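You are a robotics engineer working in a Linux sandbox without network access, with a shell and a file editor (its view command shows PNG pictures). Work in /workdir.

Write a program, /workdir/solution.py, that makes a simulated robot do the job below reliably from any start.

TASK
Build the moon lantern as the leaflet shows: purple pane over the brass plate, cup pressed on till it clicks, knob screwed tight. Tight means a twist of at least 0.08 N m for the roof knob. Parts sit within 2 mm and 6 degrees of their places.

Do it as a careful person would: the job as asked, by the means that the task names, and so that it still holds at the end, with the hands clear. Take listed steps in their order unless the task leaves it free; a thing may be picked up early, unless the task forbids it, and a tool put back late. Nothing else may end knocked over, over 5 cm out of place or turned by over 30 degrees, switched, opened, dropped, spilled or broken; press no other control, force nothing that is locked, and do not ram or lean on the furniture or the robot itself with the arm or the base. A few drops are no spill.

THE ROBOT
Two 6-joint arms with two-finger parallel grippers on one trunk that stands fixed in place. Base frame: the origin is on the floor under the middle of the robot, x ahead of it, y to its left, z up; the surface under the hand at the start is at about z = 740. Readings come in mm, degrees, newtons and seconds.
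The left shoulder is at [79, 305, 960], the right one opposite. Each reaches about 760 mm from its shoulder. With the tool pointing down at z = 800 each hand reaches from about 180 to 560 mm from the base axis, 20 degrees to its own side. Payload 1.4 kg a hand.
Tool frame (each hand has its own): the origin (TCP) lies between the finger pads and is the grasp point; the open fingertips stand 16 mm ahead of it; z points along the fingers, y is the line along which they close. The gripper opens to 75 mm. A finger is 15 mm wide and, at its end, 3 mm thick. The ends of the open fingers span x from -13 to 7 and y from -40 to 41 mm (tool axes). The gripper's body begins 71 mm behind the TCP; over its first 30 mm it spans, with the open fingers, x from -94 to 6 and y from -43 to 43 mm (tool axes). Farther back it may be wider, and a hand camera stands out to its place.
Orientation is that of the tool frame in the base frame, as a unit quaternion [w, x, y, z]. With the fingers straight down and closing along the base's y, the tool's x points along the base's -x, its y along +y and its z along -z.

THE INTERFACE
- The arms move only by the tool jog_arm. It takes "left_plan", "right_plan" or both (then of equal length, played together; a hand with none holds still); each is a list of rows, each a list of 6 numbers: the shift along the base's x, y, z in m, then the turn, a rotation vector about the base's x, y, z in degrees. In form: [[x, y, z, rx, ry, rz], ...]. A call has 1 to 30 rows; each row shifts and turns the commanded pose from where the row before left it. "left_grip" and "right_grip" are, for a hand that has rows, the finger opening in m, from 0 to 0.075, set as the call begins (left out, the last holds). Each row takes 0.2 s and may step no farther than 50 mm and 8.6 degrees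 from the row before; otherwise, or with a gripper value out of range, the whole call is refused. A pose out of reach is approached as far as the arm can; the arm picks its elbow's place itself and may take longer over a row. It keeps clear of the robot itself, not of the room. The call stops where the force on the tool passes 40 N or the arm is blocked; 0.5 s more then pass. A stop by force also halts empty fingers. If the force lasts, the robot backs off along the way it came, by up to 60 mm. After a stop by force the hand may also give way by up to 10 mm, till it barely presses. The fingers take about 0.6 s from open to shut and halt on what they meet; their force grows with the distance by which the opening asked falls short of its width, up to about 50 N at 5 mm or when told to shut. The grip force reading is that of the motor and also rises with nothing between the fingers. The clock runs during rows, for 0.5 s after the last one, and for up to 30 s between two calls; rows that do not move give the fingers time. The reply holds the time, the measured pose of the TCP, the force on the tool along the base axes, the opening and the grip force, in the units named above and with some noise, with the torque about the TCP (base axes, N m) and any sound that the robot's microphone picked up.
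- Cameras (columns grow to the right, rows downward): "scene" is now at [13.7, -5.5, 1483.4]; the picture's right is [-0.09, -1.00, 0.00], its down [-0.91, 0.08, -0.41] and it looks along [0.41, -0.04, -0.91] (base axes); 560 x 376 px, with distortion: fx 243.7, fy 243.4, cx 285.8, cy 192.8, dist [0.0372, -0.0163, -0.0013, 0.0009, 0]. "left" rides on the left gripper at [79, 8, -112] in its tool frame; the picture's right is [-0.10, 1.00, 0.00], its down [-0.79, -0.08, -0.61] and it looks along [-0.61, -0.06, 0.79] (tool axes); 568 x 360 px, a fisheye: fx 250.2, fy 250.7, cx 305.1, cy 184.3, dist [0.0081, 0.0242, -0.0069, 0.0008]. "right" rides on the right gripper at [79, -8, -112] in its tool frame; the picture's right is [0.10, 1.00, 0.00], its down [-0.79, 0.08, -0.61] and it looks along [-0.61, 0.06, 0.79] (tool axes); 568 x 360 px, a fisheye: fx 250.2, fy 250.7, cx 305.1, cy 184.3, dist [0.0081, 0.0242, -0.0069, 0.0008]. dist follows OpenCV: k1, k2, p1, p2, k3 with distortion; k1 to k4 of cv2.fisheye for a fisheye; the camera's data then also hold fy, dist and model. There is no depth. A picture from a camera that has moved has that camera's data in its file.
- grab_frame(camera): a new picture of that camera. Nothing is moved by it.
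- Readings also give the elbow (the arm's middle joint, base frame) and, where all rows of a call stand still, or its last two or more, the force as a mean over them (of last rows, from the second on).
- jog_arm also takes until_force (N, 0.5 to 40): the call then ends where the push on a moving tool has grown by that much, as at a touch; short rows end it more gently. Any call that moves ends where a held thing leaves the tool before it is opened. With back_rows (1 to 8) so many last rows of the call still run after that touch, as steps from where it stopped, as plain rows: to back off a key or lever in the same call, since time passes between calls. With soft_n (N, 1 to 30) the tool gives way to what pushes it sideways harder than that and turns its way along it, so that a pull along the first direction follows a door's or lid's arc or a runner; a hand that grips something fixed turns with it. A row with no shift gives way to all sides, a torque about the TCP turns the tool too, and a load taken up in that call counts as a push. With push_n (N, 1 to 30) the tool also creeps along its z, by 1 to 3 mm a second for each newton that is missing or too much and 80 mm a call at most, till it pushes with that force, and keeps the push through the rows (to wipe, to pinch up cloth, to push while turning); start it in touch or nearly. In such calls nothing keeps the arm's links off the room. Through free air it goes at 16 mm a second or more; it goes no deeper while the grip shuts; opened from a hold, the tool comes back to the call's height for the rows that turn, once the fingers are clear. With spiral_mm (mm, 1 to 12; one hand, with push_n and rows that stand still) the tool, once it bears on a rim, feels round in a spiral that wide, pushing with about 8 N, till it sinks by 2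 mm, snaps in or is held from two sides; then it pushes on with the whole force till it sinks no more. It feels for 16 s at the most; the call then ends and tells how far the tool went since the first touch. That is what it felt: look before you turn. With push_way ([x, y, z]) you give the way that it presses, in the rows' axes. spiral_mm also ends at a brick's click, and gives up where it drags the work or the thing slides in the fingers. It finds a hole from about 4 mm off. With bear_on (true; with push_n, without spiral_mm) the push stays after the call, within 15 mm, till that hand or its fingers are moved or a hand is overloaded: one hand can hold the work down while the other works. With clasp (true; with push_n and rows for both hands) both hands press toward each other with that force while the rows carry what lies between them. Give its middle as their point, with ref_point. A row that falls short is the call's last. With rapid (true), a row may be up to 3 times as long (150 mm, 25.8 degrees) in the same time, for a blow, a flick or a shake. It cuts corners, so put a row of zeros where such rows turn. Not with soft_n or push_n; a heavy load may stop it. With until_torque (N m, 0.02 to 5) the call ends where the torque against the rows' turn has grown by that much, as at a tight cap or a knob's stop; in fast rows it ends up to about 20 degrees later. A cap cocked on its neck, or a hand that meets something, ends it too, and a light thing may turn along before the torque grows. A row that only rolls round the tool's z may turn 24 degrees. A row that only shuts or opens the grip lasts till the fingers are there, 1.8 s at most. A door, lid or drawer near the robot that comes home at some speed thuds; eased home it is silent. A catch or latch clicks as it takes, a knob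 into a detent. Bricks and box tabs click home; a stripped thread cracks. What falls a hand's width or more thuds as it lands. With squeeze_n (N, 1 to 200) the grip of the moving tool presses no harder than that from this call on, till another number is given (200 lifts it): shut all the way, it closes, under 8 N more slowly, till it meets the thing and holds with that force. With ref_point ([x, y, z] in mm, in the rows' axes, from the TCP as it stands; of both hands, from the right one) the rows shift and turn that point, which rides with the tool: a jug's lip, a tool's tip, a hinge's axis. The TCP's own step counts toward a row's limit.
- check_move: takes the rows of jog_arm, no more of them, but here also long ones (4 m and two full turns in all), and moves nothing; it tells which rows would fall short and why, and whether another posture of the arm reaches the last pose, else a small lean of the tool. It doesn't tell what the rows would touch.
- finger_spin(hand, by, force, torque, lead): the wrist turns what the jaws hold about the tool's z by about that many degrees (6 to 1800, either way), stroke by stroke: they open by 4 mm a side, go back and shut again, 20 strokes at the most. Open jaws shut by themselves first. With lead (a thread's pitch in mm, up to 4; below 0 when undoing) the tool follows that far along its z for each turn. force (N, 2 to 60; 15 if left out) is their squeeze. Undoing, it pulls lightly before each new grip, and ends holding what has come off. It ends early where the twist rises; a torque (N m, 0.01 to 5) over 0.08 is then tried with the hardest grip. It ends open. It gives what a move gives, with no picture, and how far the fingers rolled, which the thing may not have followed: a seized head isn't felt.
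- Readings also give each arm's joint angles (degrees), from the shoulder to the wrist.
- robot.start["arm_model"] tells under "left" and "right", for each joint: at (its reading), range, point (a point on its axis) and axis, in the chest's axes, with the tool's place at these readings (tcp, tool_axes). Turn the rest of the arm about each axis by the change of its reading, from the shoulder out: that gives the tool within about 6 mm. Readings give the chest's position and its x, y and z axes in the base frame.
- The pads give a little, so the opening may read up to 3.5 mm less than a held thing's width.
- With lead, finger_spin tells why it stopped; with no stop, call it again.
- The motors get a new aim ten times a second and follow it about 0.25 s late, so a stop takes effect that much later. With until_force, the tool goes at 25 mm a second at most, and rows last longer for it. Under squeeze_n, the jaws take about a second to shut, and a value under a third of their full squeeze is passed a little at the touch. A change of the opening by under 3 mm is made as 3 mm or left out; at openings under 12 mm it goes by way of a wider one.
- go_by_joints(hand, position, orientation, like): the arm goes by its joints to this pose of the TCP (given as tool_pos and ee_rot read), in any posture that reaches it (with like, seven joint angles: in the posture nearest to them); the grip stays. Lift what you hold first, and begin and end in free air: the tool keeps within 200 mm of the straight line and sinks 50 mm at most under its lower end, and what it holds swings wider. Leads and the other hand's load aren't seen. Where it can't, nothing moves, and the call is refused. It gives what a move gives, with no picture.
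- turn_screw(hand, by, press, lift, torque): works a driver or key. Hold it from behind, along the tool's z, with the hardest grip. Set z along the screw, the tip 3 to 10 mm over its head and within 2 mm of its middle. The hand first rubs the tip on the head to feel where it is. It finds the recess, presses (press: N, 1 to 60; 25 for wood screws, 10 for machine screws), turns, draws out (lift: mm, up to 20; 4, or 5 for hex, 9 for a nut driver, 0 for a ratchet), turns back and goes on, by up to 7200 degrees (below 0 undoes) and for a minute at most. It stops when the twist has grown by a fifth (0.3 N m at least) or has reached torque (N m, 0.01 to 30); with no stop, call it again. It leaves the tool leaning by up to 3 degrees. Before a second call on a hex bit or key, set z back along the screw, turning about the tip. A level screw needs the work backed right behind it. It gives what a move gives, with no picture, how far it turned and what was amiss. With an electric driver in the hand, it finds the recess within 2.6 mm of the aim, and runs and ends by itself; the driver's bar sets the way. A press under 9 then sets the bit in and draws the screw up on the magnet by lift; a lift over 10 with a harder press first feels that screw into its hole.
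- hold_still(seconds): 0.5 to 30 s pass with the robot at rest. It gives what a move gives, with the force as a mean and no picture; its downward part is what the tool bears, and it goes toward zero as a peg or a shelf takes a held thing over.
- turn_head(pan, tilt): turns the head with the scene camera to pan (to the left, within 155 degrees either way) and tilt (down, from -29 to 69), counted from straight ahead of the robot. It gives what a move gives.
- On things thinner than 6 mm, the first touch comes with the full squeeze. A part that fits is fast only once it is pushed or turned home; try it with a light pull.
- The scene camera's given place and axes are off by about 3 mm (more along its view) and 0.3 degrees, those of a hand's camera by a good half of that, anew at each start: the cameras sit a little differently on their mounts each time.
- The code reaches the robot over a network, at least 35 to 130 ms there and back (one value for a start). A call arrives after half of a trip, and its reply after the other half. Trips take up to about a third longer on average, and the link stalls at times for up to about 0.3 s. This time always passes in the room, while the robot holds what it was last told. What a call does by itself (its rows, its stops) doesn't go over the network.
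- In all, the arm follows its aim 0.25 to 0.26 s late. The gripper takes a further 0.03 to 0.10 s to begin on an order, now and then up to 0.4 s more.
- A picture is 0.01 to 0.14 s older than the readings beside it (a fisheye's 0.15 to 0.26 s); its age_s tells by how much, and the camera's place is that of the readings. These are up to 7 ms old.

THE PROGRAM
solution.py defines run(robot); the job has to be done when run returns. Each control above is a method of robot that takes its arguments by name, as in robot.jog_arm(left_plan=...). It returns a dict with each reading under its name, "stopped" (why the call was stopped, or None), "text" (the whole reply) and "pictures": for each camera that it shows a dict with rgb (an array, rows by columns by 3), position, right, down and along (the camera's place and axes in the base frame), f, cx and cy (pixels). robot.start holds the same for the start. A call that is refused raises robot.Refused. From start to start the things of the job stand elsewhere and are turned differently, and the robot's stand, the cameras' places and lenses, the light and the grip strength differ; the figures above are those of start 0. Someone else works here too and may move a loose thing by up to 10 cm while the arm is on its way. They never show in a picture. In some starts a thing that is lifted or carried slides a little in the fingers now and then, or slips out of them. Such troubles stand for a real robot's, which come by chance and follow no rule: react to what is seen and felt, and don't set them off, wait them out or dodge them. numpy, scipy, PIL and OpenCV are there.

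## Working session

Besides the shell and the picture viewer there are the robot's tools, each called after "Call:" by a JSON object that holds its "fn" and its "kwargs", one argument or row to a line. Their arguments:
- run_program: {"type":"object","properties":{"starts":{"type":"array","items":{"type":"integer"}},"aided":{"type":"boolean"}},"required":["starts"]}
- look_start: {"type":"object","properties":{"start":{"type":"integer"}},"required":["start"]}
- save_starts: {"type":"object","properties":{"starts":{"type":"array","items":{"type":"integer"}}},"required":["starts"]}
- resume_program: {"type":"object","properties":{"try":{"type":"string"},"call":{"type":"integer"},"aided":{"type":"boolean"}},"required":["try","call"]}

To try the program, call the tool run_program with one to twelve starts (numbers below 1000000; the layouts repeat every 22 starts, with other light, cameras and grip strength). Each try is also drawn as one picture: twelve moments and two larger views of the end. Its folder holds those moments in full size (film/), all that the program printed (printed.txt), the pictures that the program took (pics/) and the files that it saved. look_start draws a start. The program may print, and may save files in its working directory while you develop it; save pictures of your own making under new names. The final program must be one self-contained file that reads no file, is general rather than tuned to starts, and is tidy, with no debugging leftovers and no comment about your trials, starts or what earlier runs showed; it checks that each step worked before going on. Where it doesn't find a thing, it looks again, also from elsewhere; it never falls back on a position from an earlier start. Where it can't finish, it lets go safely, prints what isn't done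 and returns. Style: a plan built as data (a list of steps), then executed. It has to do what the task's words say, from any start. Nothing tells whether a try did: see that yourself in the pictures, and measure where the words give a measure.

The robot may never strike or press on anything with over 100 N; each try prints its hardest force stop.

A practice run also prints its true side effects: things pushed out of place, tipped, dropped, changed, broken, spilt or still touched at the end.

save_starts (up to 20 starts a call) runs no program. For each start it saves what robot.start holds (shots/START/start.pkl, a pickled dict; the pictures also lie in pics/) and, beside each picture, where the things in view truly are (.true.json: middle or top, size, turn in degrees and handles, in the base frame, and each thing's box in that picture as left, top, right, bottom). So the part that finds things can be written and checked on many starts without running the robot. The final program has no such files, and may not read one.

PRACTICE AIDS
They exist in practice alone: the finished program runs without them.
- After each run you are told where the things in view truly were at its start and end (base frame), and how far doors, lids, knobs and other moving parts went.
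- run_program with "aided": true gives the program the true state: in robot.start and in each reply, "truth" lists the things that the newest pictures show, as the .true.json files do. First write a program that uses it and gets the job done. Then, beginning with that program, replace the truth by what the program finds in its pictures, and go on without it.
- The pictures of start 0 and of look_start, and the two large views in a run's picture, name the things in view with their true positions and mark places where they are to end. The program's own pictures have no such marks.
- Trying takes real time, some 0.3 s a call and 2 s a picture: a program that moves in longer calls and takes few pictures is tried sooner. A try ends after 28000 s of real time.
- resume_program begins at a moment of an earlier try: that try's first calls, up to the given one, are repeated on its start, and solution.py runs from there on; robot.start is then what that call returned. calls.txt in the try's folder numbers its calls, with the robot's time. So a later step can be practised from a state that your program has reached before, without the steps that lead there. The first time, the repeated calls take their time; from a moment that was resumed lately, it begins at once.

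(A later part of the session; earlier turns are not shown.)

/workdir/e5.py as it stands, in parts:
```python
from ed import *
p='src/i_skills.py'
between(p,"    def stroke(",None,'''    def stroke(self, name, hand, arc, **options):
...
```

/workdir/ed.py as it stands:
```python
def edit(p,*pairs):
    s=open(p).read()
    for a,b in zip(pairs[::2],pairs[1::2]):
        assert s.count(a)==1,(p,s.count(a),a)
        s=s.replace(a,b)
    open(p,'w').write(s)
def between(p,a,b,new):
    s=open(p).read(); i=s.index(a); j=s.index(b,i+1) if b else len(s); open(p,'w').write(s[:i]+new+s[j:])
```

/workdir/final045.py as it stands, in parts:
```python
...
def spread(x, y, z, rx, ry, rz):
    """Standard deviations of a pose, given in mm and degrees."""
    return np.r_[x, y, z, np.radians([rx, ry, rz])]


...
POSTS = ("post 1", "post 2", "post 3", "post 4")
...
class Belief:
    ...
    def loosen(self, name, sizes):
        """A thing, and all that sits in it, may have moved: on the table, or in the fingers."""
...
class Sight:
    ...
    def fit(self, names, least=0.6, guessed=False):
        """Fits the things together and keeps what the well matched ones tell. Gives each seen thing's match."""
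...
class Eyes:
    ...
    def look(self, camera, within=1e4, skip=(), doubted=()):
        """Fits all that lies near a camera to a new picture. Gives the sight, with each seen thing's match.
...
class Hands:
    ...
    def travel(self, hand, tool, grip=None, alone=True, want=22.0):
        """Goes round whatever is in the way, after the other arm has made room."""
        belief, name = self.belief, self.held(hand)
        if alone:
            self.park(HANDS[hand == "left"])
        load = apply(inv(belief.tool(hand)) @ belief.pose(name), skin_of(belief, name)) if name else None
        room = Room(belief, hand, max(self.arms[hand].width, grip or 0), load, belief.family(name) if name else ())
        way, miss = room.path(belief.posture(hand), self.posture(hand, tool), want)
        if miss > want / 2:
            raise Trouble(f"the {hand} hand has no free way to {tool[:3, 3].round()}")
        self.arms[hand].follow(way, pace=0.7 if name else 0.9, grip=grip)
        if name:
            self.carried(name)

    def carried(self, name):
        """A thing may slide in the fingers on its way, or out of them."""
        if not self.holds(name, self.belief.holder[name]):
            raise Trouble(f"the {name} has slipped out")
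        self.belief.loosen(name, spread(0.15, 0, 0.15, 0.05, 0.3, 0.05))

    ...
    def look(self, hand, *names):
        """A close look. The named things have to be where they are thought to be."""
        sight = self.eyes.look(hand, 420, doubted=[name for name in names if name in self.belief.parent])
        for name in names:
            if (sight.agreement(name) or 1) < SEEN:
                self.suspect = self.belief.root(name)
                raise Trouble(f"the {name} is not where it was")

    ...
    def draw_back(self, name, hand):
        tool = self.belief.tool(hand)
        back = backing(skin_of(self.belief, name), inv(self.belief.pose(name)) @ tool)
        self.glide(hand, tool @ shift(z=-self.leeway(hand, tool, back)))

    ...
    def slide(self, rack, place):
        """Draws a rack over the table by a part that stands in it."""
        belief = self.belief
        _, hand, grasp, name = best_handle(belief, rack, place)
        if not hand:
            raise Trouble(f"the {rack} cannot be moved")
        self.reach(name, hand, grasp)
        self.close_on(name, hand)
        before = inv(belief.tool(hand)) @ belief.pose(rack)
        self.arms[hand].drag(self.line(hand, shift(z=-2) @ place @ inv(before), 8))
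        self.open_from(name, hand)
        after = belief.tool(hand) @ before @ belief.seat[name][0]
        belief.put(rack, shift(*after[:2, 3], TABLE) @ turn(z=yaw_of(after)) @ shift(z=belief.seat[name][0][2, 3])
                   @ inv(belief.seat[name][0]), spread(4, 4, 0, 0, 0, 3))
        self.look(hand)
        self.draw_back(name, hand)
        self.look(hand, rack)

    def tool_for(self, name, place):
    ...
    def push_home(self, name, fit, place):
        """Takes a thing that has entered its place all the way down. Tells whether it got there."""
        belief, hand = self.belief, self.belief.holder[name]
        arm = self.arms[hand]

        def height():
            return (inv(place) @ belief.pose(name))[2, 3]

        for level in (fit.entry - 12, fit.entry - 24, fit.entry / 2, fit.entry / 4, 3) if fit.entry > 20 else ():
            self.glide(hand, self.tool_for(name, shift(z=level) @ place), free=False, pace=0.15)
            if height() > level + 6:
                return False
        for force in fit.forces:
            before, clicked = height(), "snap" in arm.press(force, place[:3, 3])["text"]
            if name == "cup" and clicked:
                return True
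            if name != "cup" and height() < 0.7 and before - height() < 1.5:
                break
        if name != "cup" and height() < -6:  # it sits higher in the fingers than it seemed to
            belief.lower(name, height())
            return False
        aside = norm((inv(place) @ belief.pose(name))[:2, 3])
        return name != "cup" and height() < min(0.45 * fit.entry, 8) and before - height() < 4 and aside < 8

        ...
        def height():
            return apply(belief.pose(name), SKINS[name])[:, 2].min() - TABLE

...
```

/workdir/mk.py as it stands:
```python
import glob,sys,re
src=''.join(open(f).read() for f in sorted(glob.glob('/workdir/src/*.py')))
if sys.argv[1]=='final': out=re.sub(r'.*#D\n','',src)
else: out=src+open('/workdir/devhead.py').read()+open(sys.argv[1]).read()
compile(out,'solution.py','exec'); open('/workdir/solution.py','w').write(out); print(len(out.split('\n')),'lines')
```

```bash
cd /workdir && python - <<'E'
from ed import *
edit('src/i_skills.py',
'''        self.carried(name)
        self.look(hand, name)
        if loose and''','''        self.carried(name)
        if name in POSTS:  # it is long and near the camera, so a new picture tells its distance better than the old ones
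            belief.loosen(name, spread(1.5, 0, 1.5, 0, 0.75, 0))
        self.look(hand, name)
        if loose and''',
'''        self.draw_back(name, hand)
        self.look(hand, rack)''','''        self.draw_back(name, hand)
        belief.loosen(rack, spread(3, 3, 0, 0, 0, 1))  # the arm was bent by the drag when it last saw it
        self.look(hand, rack)''',
'height() < min(0.45 * fit.entry, 8) and','height() < min(0.45 * fit.entry, 3 + fit.entry / 20) and')
E
python mk.py final && cp solution.py final049.py && diff final045.py solution.py; python -m pyflakes solution.py 2>&1 | head
```

```text
2462 lines
516c516
<         """The commonest tint where the table must be, or the known one if too little of it is in view."""
---
>         """The table's colour, if enough of it is in view. At first it is the commonest greenish tint where the table must be."""
519,525c519,526
<         shown = self.shows(points)
<         values = self.sample(self.rgb, self.project(points))[shown].astype(np.float32) / 255
<         usual = TABLE_COLOUR if known is None else known
<         ratios = np.log((values + 0.01) / usual)
<         alike = np.abs(ratios - ratios[:, 1:2]).max(1) < (0.22 if known is None else 0.09)
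<         values = values[alike & (ratios[:, 1] > -0.45) & (values[:, 1] > 1.03 * values[:, [0, 2]].max(1))]
<         return np.median(values, 0) if len(values) > (50 if known is None else 1500) else usual
---
>         values = self.sample(self.rgb, self.project(points))[self.shows(points)].astype(np.float32) / 255
>         if known is None:
>             tints = np.log((values[:, ::2] + 0.01) / (values[:, 1:2] + 0.01))
>             alike = np.abs(tints[::25, None] - tints).max(2) < 0.05
>             known = np.median(values[alike[(alike @ (values @ [-0.5, 1.05, -0.5])).argmax()]], 0)
>         ratios = np.log((values + 0.01) / known)
>         values = values[(np.abs(ratios - ratios[:, 1:2]).max(1) < 0.09) & (ratios[:, 1] > -0.45)]
>         return np.median(values, 0) if len(values) > 1500 else known
1888a1890,1891
>         if name in POSTS:  # it is long and near the camera, so a new picture tells its distance better than the old ones
>             belief.loosen(name, spread(1.5, 0, 1.5, 0, 0.75, 0))
1909a1913
>         belief.loosen(rack, spread(3, 3, 0, 0, 0, 1))  # the arm was bent by the drag when it last saw it
1985c1989
<         return name != "cup" and height() < min(0.45 * fit.entry, 8) and before - height() < 4 and aside < 8
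---
>         return name != "cup" and height() < min(0.45 * fit.entry, 3 + fit.entry / 20) and before - height() < 4 and aside < 8
python3.13: No module named pyflakes
```

Call:
{"fn": "run_program", "kwargs": {
  "starts": [166,167,168,169,170,171,172,173,174,175,176,177]
}}

```text
start 166: the program ran to its end; ended at 1639 s after 694 calls; force stops 0; side effects: none; picture: runs/049_start166/film.png
truly, at the start (base frame, mm): lantern base middle [450.0, -210.0, 754.0], turned 77.0 degrees; battery candle middle [679.0, 119.0, 771.0], turned 127.0 degrees; grooved post middle [558.0, 305.0, 809.0], turned -90.0 degrees; grooved post middle [558.0, 245.0, 809.0], turned 0.0 degrees; grooved post middle [558.0, 185.0, 809.0], turned -90.0 degrees; grooved post middle [558.0, 125.0, 809.0], turned 0.0 degrees; lantern pane middle [526.0, -376.0, 797.0], turned -88.0 degrees; lantern pane middle [414.0, -380.0, 797.0], turned -88.0 degrees; lantern pane middle [582.0, -374.0, 797.0], turned -88.0 degrees; lantern pane middle [470.0, -378.0, 797.0], turned -88.0 degrees; lantern crown middle [465.0, -26.0, 746.0], turned -120.0 degrees; lantern roof middle [638.0, -219.0, 773.0], turned 136.0 degrees; candle cup middle [370.0, 215.0, 750.0], turned -128.0 degrees; roof knob middle [474.0, 330.0, 754.0], turned 41.0 degrees; pane holder middle [500.0, -377.0, 752.0], turned -88.0 degrees; post holder middle [558.0, 215.0, 750.0], turned -90.0 degrees
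truly, at the end (base frame, mm): lantern base middle [418.0, -33.0, 754.0], turned 60.0 degrees; grooved post middle [401.0, 29.0, 811.0], turned -120.0 degrees; grooved post middle [356.0, -49.0, 811.0], turned -30.0 degrees; grooved post middle [479.0, -16.0, 811.0], turned 150.0 degrees; grooved post middle [434.0, -94.0, 811.0], turned 60.0 degrees; lantern pane middle [440.0, 6.0, 811.0], turned -30.0 degrees; lantern pane middle [379.0, -10.0, 811.0], turned 60.0 degrees; lantern pane middle [395.0, -71.0, 811.0], turned -30.0 degrees; lantern crown middle [418.0, -33.0, 868.0], turned -120.0 degrees; lantern roof middle [418.0, -33.0, 899.0], turned 59.0 degrees; roof knob middle [418.0, -33.0, 940.0], turned 102.0 degrees
The lantern is built.

start 167: the program ran to its end; ended at 1542 s after 613 calls; force stops 0; side effects: none; picture: runs/049_start167/film.png
truly, at the start (base frame, mm): lantern base middle [487.0, -3.0, 754.0], turned -92.0 degrees; battery candle middle [319.0, 488.0, 771.0], turned 59.0 degrees; grooved post middle [436.0, 315.0, 809.0], turned -93.0 degrees; grooved post middle [432.0, 255.0, 809.0], turned -3.0 degrees; grooved post middle [428.0, 195.0, 809.0], turned -93.0 degrees; grooved post middle [425.0, 135.0, 809.0], turned -3.0 degrees; lantern pane middle [514.0, -392.0, 797.0], turned -111.0 degrees; lantern pane middle [409.0, -353.0, 797.0], turned -111.0 degrees; lantern pane middle [567.0, -412.0, 797.0], turned -111.0 degrees; lantern pane middle [462.0, -373.0, 797.0], turned -111.0 degrees; lantern crown middle [310.0, 65.0, 746.0], turned -178.0 degrees; lantern roof middle [452.0, -184.0, 773.0], turned 63.0 degrees; candle cup middle [578.0, 113.0, 750.0], turned 50.0 degrees; roof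 knob middle [404.0, 441.0, 754.0], turned -37.0 degrees; post holder middle [430.0, 225.0, 750.0], turned -93.0 degrees; pane holder middle [490.0, -383.0, 752.0], turned -111.0 degrees
truly, at the end (base frame, mm): lantern base middle [326.0, -12.0, 754.0], turned -127.0 degrees; grooved post middle [389.0, -3.0, 811.0], turned 143.0 degrees; grooved post middle [335.0, -75.0, 811.0], turned 53.0 degrees; grooved post middle [317.0, 51.0, 811.0], turned -127.0 degrees; grooved post middle [263.0, -21.0, 811.0], turned -37.0 degrees; lantern pane middle [290.0, 16.0, 811.0], turned -127.0 degrees; lantern pane middle [299.0, -48.0, 811.0], turned 143.0 degrees; lantern pane middle [353.0, 24.0, 811.0], turned 143.0 degrees; lantern crown middle [326.0, -12.0, 868.0], turned 143.0 degrees; lantern roof middle [326.0, -12.0, 899.0], turned 142.0 degrees; roof knob middle [326.0, -12.0, 940.0], turned 129.0 degrees
The lantern is built.

start 168: the program ran to its end; ended at 1387 s after 564 calls; force stops 0; side effects: none; picture: runs/049_start168/film.png
truly, at the start (base frame, mm): lantern base middle [356.0, 50.0, 754.0], turned 91.0 degrees; battery candle middle [654.0, 278.0, 771.0], turned 174.0 degrees; grooved post middle [479.0, 351.0, 809.0], turned -97.0 degrees; grooved post middle [471.0, 291.0, 809.0], turned -7.0 degrees; grooved post middle [463.0, 232.0, 809.0], turned -97.0 degrees; grooved post middle [456.0, 172.0, 809.0], turned -7.0 degrees; lantern pane middle [499.0, -276.0, 797.0], turned -92.0 degrees; lantern pane middle [387.0, -273.0, 797.0], turned -92.0 degrees; lantern pane middle [555.0, -278.0, 797.0], turned -92.0 degrees; lantern pane middle [443.0, -275.0, 797.0], turned -92.0 degrees; lantern crown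 middle [341.0, 288.0, 746.0], turned -86.0 degrees; lantern roof middle [472.0, -127.0, 773.0], turned -94.0 degrees; candle cup middle [490.0, 72.0, 750.0], turned -111.0 degrees; roof knob middle [474.0, 513.0, 754.0], turned 123.0 degrees; pane holder middle [473.0, -275.0, 752.0], turned -92.0 degrees; post holder middle [467.0, 262.0, 750.0], turned -97.0 degrees
truly, at the end (base frame, mm): lantern base middle [297.0, -42.0, 754.0], turned 4.0 degrees; grooved post middle [255.0, -90.0, 811.0], turned 4.0 degrees; grooved post middle [340.0, 5.0, 811.0], turned -176.0 degrees; grooved post middle [345.0, -84.0, 811.0], turned 94.0 degrees; grooved post middle [250.0, 0.0, 811.0], turned -86.0 degrees; lantern pane middle [342.0, -40.0, 811.0], turned 93.0 degrees; lantern pane middle [295.0, 3.0, 811.0], turned -176.0 degrees; lantern pane middle [253.0, -45.0, 811.0], turned 93.0 degrees; lantern crown middle [297.0, -42.0, 868.0], turned 93.0 degrees; lantern roof middle [297.0, -42.0, 899.0], turned 93.0 degrees; roof knob middle [297.0, -42.0, 940.0], turned 30.0 degrees
The lantern is built.

start 169: the program ran to its end; ended at 1384 s after 588 calls; force stops 0; side effects: none; picture: runs/049_start169/film.png
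truly, at the start (base frame, mm): lantern base middle [480.0, -35.0, 754.0], turned -21.0 degrees; battery candle middle [307.0, 335.0, 771.0], turned 60.0 degrees; grooved post middle [464.0, 281.0, 809.0], turned -92.0 degrees; grooved post middle [462.0, 221.0, 809.0], turned -2.0 degrees; grooved post middle [459.0, 161.0, 809.0], turned -92.0 degrees; grooved post middle [457.0, 101.0, 809.0], turned -2.0 degrees; lantern pane middle [468.0, -399.0, 797.0], turned -80.0 degrees; lantern pane middle [357.0, -419.0, 797.0], turned -80.0 degrees; lantern pane middle [523.0, -389.0, 797.0], turned -80.0 degrees; lantern pane middle [412.0, -409.0, 797.0], turned -80.0 degrees; lantern crown middle [342.0, 181.0, 746.0], turned 93.0 degrees; lantern roof middle [522.0, -223.0, 773.0], turned -139.0 degrees; candle cup middle [336.0, -196.0, 750.0], turned 99.0 degrees; roof knob middle [325.0, 13.0, 754.0], turned 19.0 degrees; post holder middle [461.0, 191.0, 750.0], turned -92.0 degrees; pane holder middle [442.0, -404.0, 752.0], turned -80.0 degrees
truly, at the end (base frame, mm): lantern base middle [323.0, -135.0, 754.0], turned -3.0 degrees; grooved post middle [371.0, -92.0, 811.0], turned 177.0 degrees; grooved post middle [275.0, -177.0, 811.0], turned -3.0 degrees; grooved post middle [281.0, -87.0, 811.0], turned -93.0 degrees; lantern pane middle [326.0, -90.0, 811.0], turned -4.0 degrees; lantern pane middle [278.0, -132.0, 811.0], turned 86.0 degrees; lantern crown middle [323.0, -135.0, 868.0], turned -4.0 degrees; lantern roof middle [323.0, -135.0, 899.0], turned 176.0 degrees; roof knob middle [323.0, -135.0, 940.0], turned 115.0 degrees; pane holder middle [442.0, -404.0, 752.0], turned -80.0 degrees
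Trying to bring the base within reach: the right arm stopped in row 7 (right hand): the held thing left the tool; the commanded pose is now the measured one.
Trying to set the candle in: the candle is not where it was.
Trying to put the roof on: the right arm stopped in row 6 (right hand): the held thing left the tool; the commanded pose is now the measured one.
The lantern is built.

start 170: the program ran to its end; ended at 1608 s after 672 calls; force stops 0; side effects: ml base on the floor; ml cup on the floor; ml post0 on the floor; ml post1 on the floor; ml post2 on the floor; picture: runs/049_start170/film.png
truly, at the start (base frame, mm): lantern base middle [551.0, -71.0, 754.0], turned -56.0 degrees; battery candle middle [322.0, 241.0, 771.0], turned -77.0 degrees; grooved post middle [571.0, 254.0, 809.0], turned -78.0 degrees; grooved post middle [583.0, 195.0, 809.0], turned 12.0 degrees; grooved post middle [596.0, 136.0, 809.0], turned -78.0 degrees; grooved post middle [608.0, 77.0, 809.0], turned 12.0 degrees; lantern pane middle [477.0, -412.0, 797.0], turned -115.0 degrees; lantern pane middle [376.0, -364.0, 797.0], turned -115.0 degrees; lantern pane middle [528.0, -436.0, 797.0], turned -115.0 degrees; lantern pane middle [427.0, -388.0, 797.0], turned -115.0 degrees; lantern crown middle [447.0, 163.0, 746.0], turned -94.0 degrees; lantern roof middle [494.0, -234.0, 773.0], turned -2.0 degrees; candle cup middle [388.0, -145.0, 750.0], turned -40.0 degrees; roof knob middle [538.0, 349.0, 754.0], turned -33.0 degrees; pane holder middle [454.0, -401.0, 752.0], turned -115.0 degrees; post holder middle [590.0, 165.0, 750.0], turned -78.0 degrees
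truly, at the end (base frame, mm): lantern base middle [163.0, -335.0, 57.0], turned -9.0 degrees; battery candle middle [367.0, -226.0, 759.0], turned -75.0 degrees; grooved post middle [96.0, -398.0, 47.0], turned 93.0 degrees; grooved post middle [585.0, 54.0, 809.0], turned 4.0 degrees; lantern pane middle [482.0, -415.0, 797.0], turned -114.0 degrees; lantern pane middle [373.0, -368.0, 797.0], turned -114.0 degrees; lantern pane middle [528.0, -436.0, 797.0], turned -114.0 degrees; lantern pane middle [425.0, -389.0, 797.0], turned -114.0 degrees; lantern crown middle [447.0, 163.0, 746.0], turned -94.0 degrees; lantern roof middle [504.0, -265.0, 773.0], turned 48.0 degrees; roof knob middle [538.0, 349.0, 754.0], turned -33.0 degrees; pane holder middle [453.0, -403.0, 752.0], turned -114.0 degrees
Trying to raise post 4 of 4: the post 4 does not go in.
Trying to raise post 4 of 4: the base is nowhere to be seen.
Trying to raise post 4 of 4: the base is nowhere to be seen.
Trying to raise post 4 of 4: the base is nowhere to be seen.
Trying to raise post 4 of 4: the base is nowhere to be seen.
Trying to raise post 4 of 4: the base is nowhere to be seen.
Trying to raise post 4 of 4: the base is nowhere to be seen.
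Trying to raise post 4 of 4: the base is nowhere to be seen.
Trying to raise post 4 of 4: the base is nowhere to be seen.
Not done: raise post 4 of 4; slide the purple pane in; slide the orange pane in; slide the yellow pane in; slide the teal pane in; put the crown on; put the roof on; put the knob on; screw the knob tight; take the hands away.

start 171: the program ran to its end; ended at 1533 s after 631 calls; force stops 0; side effects: none; picture: runs/049_start171/film.png
truly, at the start (base frame, mm): lantern base middle [490.0, 0.0, 754.0], turned -90.0 degrees; battery candle middle [499.0, 400.0, 771.0], turned -122.0 degrees; grooved post middle [526.0, 299.0, 809.0], turned -90.0 degrees; grooved post middle [526.0, 239.0, 809.0], turned 0.0 degrees; grooved post middle [526.0, 179.0, 809.0], turned -90.0 degrees; grooved post middle [526.0, 119.0, 809.0], turned 0.0 degrees; lantern pane middle [500.0, -311.0, 797.0], turned -90.0 degrees; lantern pane middle [388.0, -310.0, 797.0], turned -90.0 degrees; lantern pane middle [556.0, -311.0, 797.0], turned -90.0 degrees; lantern pane middle [444.0, -311.0, 797.0], turned -90.0 degrees; lantern crown middle [385.0, 195.0, 746.0], turned 30.0 degrees; lantern roof middle [471.0, -164.0, 773.0], turned -139.0 degrees; candle cup middle [356.0, 26.0, 750.0], turned 75.0 degrees; roof knob middle [616.0, 144.0, 754.0], turned -12.0 degrees; pane holder middle [474.0, -311.0, 752.0], turned -90.0 degrees; post holder middle [526.0, 209.0, 750.0], turned -90.0 degrees
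truly, at the end (base frame, mm): lantern base middle [373.0, -3.0, 754.0], turned -103.0 degrees; grooved post middle [340.0, 51.0, 811.0], turned -103.0 degrees; grooved post middle [319.0, -37.0, 811.0], turned -13.0 degrees; grooved post middle [427.0, 30.0, 811.0], turned 167.0 degrees; lantern pane middle [330.0, 7.0, 811.0], turned 77.0 degrees; lantern pane middle [384.0, 41.0, 811.0], turned -13.0 degrees; lantern crown middle [373.0, -3.0, 868.0], turned -13.0 degrees; lantern roof middle [373.0, -3.0, 899.0], turned 166.0 degrees; roof knob middle [373.0, -3.0, 940.0], turned -121.0 degrees
Trying to put the roof on: the right arm stopped in row 6 (right hand): the held thing left the tool; the commanded pose is now the measured one.
The lantern is built.

start 172: the program ran to its end; ended at 1464 s after 583 calls; force stops 0; side effects: none; picture: runs/049_start172/film.png
truly, at the start (base frame, mm): lantern base middle [583.0, 1.0, 754.0], turned 5.0 degrees; battery candle middle [404.0, 475.0, 771.0], turned 32.0 degrees; grooved post middle [408.0, 294.0, 809.0], turned -107.0 degrees; grooved post middle [390.0, 236.0, 809.0], turned -17.0 degrees; grooved post middle [373.0, 179.0, 809.0], turned -107.0 degrees; grooved post middle [356.0, 121.0, 809.0], turned -17.0 degrees; lantern pane middle [499.0, -345.0, 797.0], turned -67.0 degrees; lantern pane middle [395.0, -388.0, 797.0], turned -67.0 degrees; lantern pane middle [550.0, -323.0, 797.0], turned -67.0 degrees; lantern pane middle [447.0, -366.0, 797.0], turned -67.0 degrees; lantern crown middle [586.0, 213.0, 746.0], turned 72.0 degrees; lantern roof middle [498.0, -159.0, 773.0], turned -89.0 degrees; candle cup middle [391.0, 2.0, 750.0], turned 102.0 degrees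; roof knob middle [527.0, 383.0, 754.0], turned -8.0 degrees; post holder middle [382.0, 207.0, 750.0], turned -107.0 degrees; pane holder middle [475.0, -355.0, 752.0], turned -67.0 degrees
truly, at the end (base frame, mm): lantern base middle [371.0, -9.0, 754.0], turned -6.0 degrees; grooved post middle [321.0, -49.0, 811.0], turned -6.0 degrees; grooved post middle [420.0, 31.0, 811.0], turned 174.0 degrees; grooved post middle [331.0, 41.0, 811.0], turned -96.0 degrees; lantern pane middle [366.0, -53.0, 811.0], turned -7.0 degrees; lantern pane middle [376.0, 36.0, 811.0], turned -6.0 degrees; lantern pane middle [326.0, -4.0, 811.0], turned 83.0 degrees; lantern crown middle [371.0, -9.0, 868.0], turned -7.0 degrees; lantern roof middle [371.0, -9.0, 899.0], turned -97.0 degrees; roof knob middle [371.0, -9.0, 940.0], turned 142.0 degrees
The lantern is built.

start 173: the program ran to its end; ended at 1335 s after 553 calls; force stops 0; side effects: none; picture: runs/049_start173/film.png
truly, at the start (base frame, mm): lantern base middle [440.0, 50.0, 754.0], turned -90.0 degrees; battery candle middle [315.0, 355.0, 771.0], turned 112.0 degrees; grooved post middle [454.0, 380.0, 809.0], turned -88.0 degrees; grooved post middle [456.0, 320.0, 809.0], turned 2.0 degrees; grooved post middle [458.0, 260.0, 809.0], turned -88.0 degrees; grooved post middle [459.0, 200.0, 809.0], turned 2.0 degrees; lantern pane middle [447.0, -284.0, 797.0], turned -86.0 degrees; lantern pane middle [335.0, -292.0, 797.0], turned -86.0 degrees; lantern pane middle [503.0, -280.0, 797.0], turned -86.0 degrees; lantern pane middle [391.0, -288.0, 797.0], turned -86.0 degrees; lantern crown middle [346.0, 217.0, 746.0], turned 86.0 degrees; lantern roof middle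 [552.0, -102.0, 773.0], turned -180.0 degrees; candle cup middle [558.0, 329.0, 750.0], turned 8.0 degrees; roof knob middle [422.0, 484.0, 754.0], turned -58.0 degrees; pane holder middle [421.0, -286.0, 752.0], turned -86.0 degrees; post holder middle [457.0, 290.0, 750.0], turned -88.0 degrees
truly, at the end (base frame, mm): lantern base middle [322.0, -66.0, 754.0], turned -113.0 degrees; grooved post middle [299.0, -7.0, 811.0], turned -113.0 degrees; grooved post middle [381.0, -43.0, 811.0], turned 157.0 degrees; grooved post middle [263.0, -90.0, 811.0], turned -23.0 degrees; lantern pane middle [281.0, -48.0, 811.0], turned 67.0 degrees; lantern pane middle [340.0, -25.0, 811.0], turned -23.0 degrees; lantern crown middle [322.0, -66.0, 868.0], turned -24.0 degrees; lantern roof middle [322.0, -66.0, 899.0], turned 156.0 degrees; roof knob middle [322.0, -66.0, 940.0], turned 96.0 degrees
The lantern is built.

start 174: the program ran to its end; ended at 1102 s after 482 calls; force stops 0; side effects: none; picture: runs/049_start174/film.png
truly, at the start (base frame, mm): lantern base middle [363.0, -17.0, 754.0], turned -79.0 degrees; battery candle middle [414.0, 400.0, 771.0], turned -57.0 degrees; grooved post middle [392.0, 311.0, 809.0], turned -92.0 degrees; grooved post middle [390.0, 251.0, 809.0], turned -2.0 degrees; grooved post middle [388.0, 191.0, 809.0], turned -92.0 degrees; grooved post middle [386.0, 131.0, 809.0], turned -2.0 degrees; lantern pane middle [447.0, -378.0, 797.0], turned -92.0 degrees; lantern pane middle [335.0, -373.0, 797.0], turned -92.0 degrees; lantern pane middle [503.0, -380.0, 797.0], turned -92.0 degrees; lantern pane middle [391.0, -376.0, 797.0], turned -92.0 degrees; lantern crown middle [268.0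, 357.0, 746.0], turned 175.0 degrees; lantern roof middle [425.0, -204.0, 773.0], turned 137.0 degrees; candle cup middle [534.0, -72.0, 750.0], turned -100.0 degrees; roof knob middle [500.0, 11.0, 754.0], turned -64.0 degrees; pane holder middle [421.0, -377.0, 752.0], turned -92.0 degrees; post holder middle [389.0, 221.0, 750.0], turned -92.0 degrees
truly, at the end (base frame, mm): lantern base middle [300.0, -36.0, 754.0], turned -80.0 degrees; grooved post middle [248.0, 1.0, 811.0], turned -80.0 degrees; grooved post middle [337.0, 16.0, 811.0], turned -170.0 degrees; grooved post middle [263.0, -88.0, 811.0], turned 10.0 degrees; lantern pane middle [255.0, -44.0, 811.0], turned 100.0 degrees; lantern pane middle [308.0, -80.0, 811.0], turned 10.0 degrees; lantern pane middle [344.0, -28.0, 811.0], turned 100.0 degrees; lantern pane middle [292.0, 8.0, 811.0], turned 10.0 degrees; lantern crown middle [300.0, -36.0, 868.0], turned 10.0 degrees; lantern roof middle [300.0, -35.0, 899.0], turned 100.0 degrees; roof knob middle [300.0, -35.0, 946.0], turned 141.0 degrees; pane holder middle [421.0, -377.0, 752.0], turned -92.0 degrees
Trying to screw the knob tight: the right hand has no free way to [301. -33. 975.].
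Trying to screw the knob tight: the right hand has no free way to [301. -33. 975.].
Trying to screw the knob tight: the right hand has no free way to [301. -33. 975.].
Trying to screw the knob tight: the right hand has no free way to [301. -33. 975.].
Trying to screw the knob tight: the right hand has no free way to [301. -33. 975.].
Not done: screw the knob tight.

start 175: the program ran to its end; ended at 1355 s after 572 calls; force stops 0; side effects: none; picture: runs/049_start175/film.png
truly, at the start (base frame, mm): lantern base middle [528.0, -73.0, 754.0], turned -9.0 degrees; battery candle middle [372.0, 195.0, 771.0], turned 55.0 degrees; grooved post middle [536.0, 298.0, 809.0], turned -113.0 degrees; grooved post middle [512.0, 242.0, 809.0], turned -23.0 degrees; grooved post middle [489.0, 187.0, 809.0], turned -113.0 degrees; grooved post middle [465.0, 132.0, 809.0], turned -23.0 degrees; lantern pane middle [440.0, -385.0, 797.0], turned -70.0 degrees; lantern pane middle [334.0, -423.0, 797.0], turned -70.0 degrees; lantern pane middle [492.0, -366.0, 797.0], turned -70.0 degrees; lantern pane middle [387.0, -404.0, 797.0], turned -70.0 degrees; lantern crown middle [338.0, 72.0, 746.0], turned 96.0 degrees; lantern roof middle [372.0, -194.0, 773.0], turned -172.0 degrees; candle cup middle [241.0, -74.0, 750.0], turned -163.0 degrees; roof knob middle [430.0, 393.0, 754.0], turned -100.0 degrees; pane holder middle [415.0, -394.0, 752.0], turned -70.0 degrees; post holder middle [501.0, 215.0, 750.0], turned -113.0 degrees
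truly, at the end (base frame, mm): lantern base middle [331.0, -14.0, 754.0], turned -20.0 degrees; grooved post middle [389.0, 13.0, 811.0], turned 160.0 degrees; grooved post middle [305.0, 44.0, 811.0], turned -110.0 degrees; grooved post middle [274.0, -41.0, 811.0], turned -20.0 degrees; lantern pane middle [347.0, 28.0, 811.0], turned -21.0 degrees; lantern pane middle [289.0, 2.0, 811.0], turned 69.0 degrees; lantern crown middle [331.0, -14.0, 868.0], turned 69.0 degrees; lantern roof middle [331.0, -14.0, 899.0], turned 159.0 degrees; roof knob middle [331.0, -14.0, 940.0], turned 99.0 degrees; pane holder middle [415.0, -394.0, 752.0], turned -70.0 degrees
The lantern is built.

start 176: the program ran to its end; ended at 1407 s after 562 calls; force stops 0; side effects: none; picture: runs/049_start176/film.png
truly, at the start (base frame, mm): lantern base middle [391.0, -50.0, 754.0], turned 65.0 degrees; battery candle middle [309.0, 343.0, 771.0], turned -12.0 degrees; grooved post middle [444.0, 329.0, 809.0], turned -91.0 degrees; grooved post middle [444.0, 269.0, 809.0], turned -1.0 degrees; grooved post middle [443.0, 209.0, 809.0], turned -91.0 degrees; grooved post middle [442.0, 149.0, 809.0], turned -1.0 degrees; lantern pane middle [384.0, -394.0, 797.0], turned -105.0 degrees; lantern pane middle [276.0, -365.0, 797.0], turned -105.0 degrees; lantern pane middle [438.0, -409.0, 797.0], turned -105.0 degrees; lantern pane middle [330.0, -380.0, 797.0], turned -105.0 degrees; lantern crown middle [277.0, 168.0, 746.0], turned -95.0 degrees; lantern roof middle [402.0, -220.0, 773.0], turned -86.0 degrees; candle cup middle [250.0, -261.0, 750.0], turned 2.0 degrees; roof knob middle [428.0, 72.0, 754.0], turned 83.0 degrees; pane holder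 middle [359.0, -388.0, 752.0], turned -105.0 degrees; post holder middle [443.0, 239.0, 750.0], turned -91.0 degrees
truly, at the end (base frame, mm): lantern base middle [293.0, -53.0, 754.0], turned 7.0 degrees; grooved post middle [243.0, -13.0, 811.0], turned -83.0 degrees; grooved post middle [332.0, -3.0, 811.0], turned -173.0 degrees; grooved post middle [253.0, -102.0, 811.0], turned 7.0 degrees; lantern pane middle [288.0, -8.0, 811.0], turned 6.0 degrees; lantern pane middle [248.0, -57.0, 811.0], turned 96.0 degrees; lantern crown middle [293.0, -53.0, 868.0], turned -84.0 degrees; lantern roof middle [293.0, -53.0, 899.0], turned -85.0 degrees; roof knob middle [293.0, -53.0, 940.0], turned 94.0 degrees; pane holder middle [359.0, -388.0, 752.0], turned -105.0 degrees
The lantern is built.

start 177: the program ran to its end; ended at 1448 s after 599 calls; force stops 0; side effects: none; picture: runs/049_start177/film.png
truly, at the start (base frame, mm): lantern base middle [458.0, -39.0, 754.0], turned -173.0 degrees; battery candle middle [303.0, 327.0, 771.0], turned 126.0 degrees; grooved post middle [459.0, 320.0, 809.0], turned -67.0 degrees; grooved post middle [482.0, 264.0, 809.0], turned 23.0 degrees; grooved post middle [506.0, 209.0, 809.0], turned -67.0 degrees; grooved post middle [529.0, 154.0, 809.0], turned 23.0 degrees; lantern pane middle [407.0, -357.0, 797.0], turned -100.0 degrees; lantern pane middle [296.0, -337.0, 797.0], turned -100.0 degrees; lantern pane middle [462.0, -367.0, 797.0], turned -100.0 degrees; lantern pane middle [352.0, -347.0, 797.0], turned -100.0 degrees; lantern crown middle [332.0, 173.0, 746.0], turned -97.0 degrees; lantern roof middle [395.0, -195.0, 773.0], turned 83.0 degrees; candle cup middle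 [318.0, -54.0, 750.0], turned 15.0 degrees; roof knob middle [400.0, 403.0, 754.0], turned -4.0 degrees; pane holder middle [381.0, -353.0, 752.0], turned -100.0 degrees; post holder middle [494.0, 237.0, 750.0], turned -67.0 degrees
truly, at the end (base frame, mm): lantern base middle [326.0, -14.0, 754.0], turned 163.0 degrees; grooved post middle [382.0, 16.0, 811.0], turned 163.0 degrees; grooved post middle [270.0, -44.0, 811.0], turned -17.0 degrees; grooved post middle [296.0, 42.0, 811.0], turned -107.0 degrees; lantern pane middle [339.0, 29.0, 811.0], turned 163.0 degrees; lantern pane middle [283.0, 0.0, 811.0], turned -107.0 degrees; lantern crown middle [326.0, -14.0, 868.0], turned -107.0 degrees; lantern roof middle [326.0, -14.0, 899.0], turned 162.0 degrees; roof knob middle [326.0, -14.0, 940.0], turned 115.0 degrees; pane holder middle [381.0, -353.0, 752.0], turned -100.0 degrees
The lantern is built.
```

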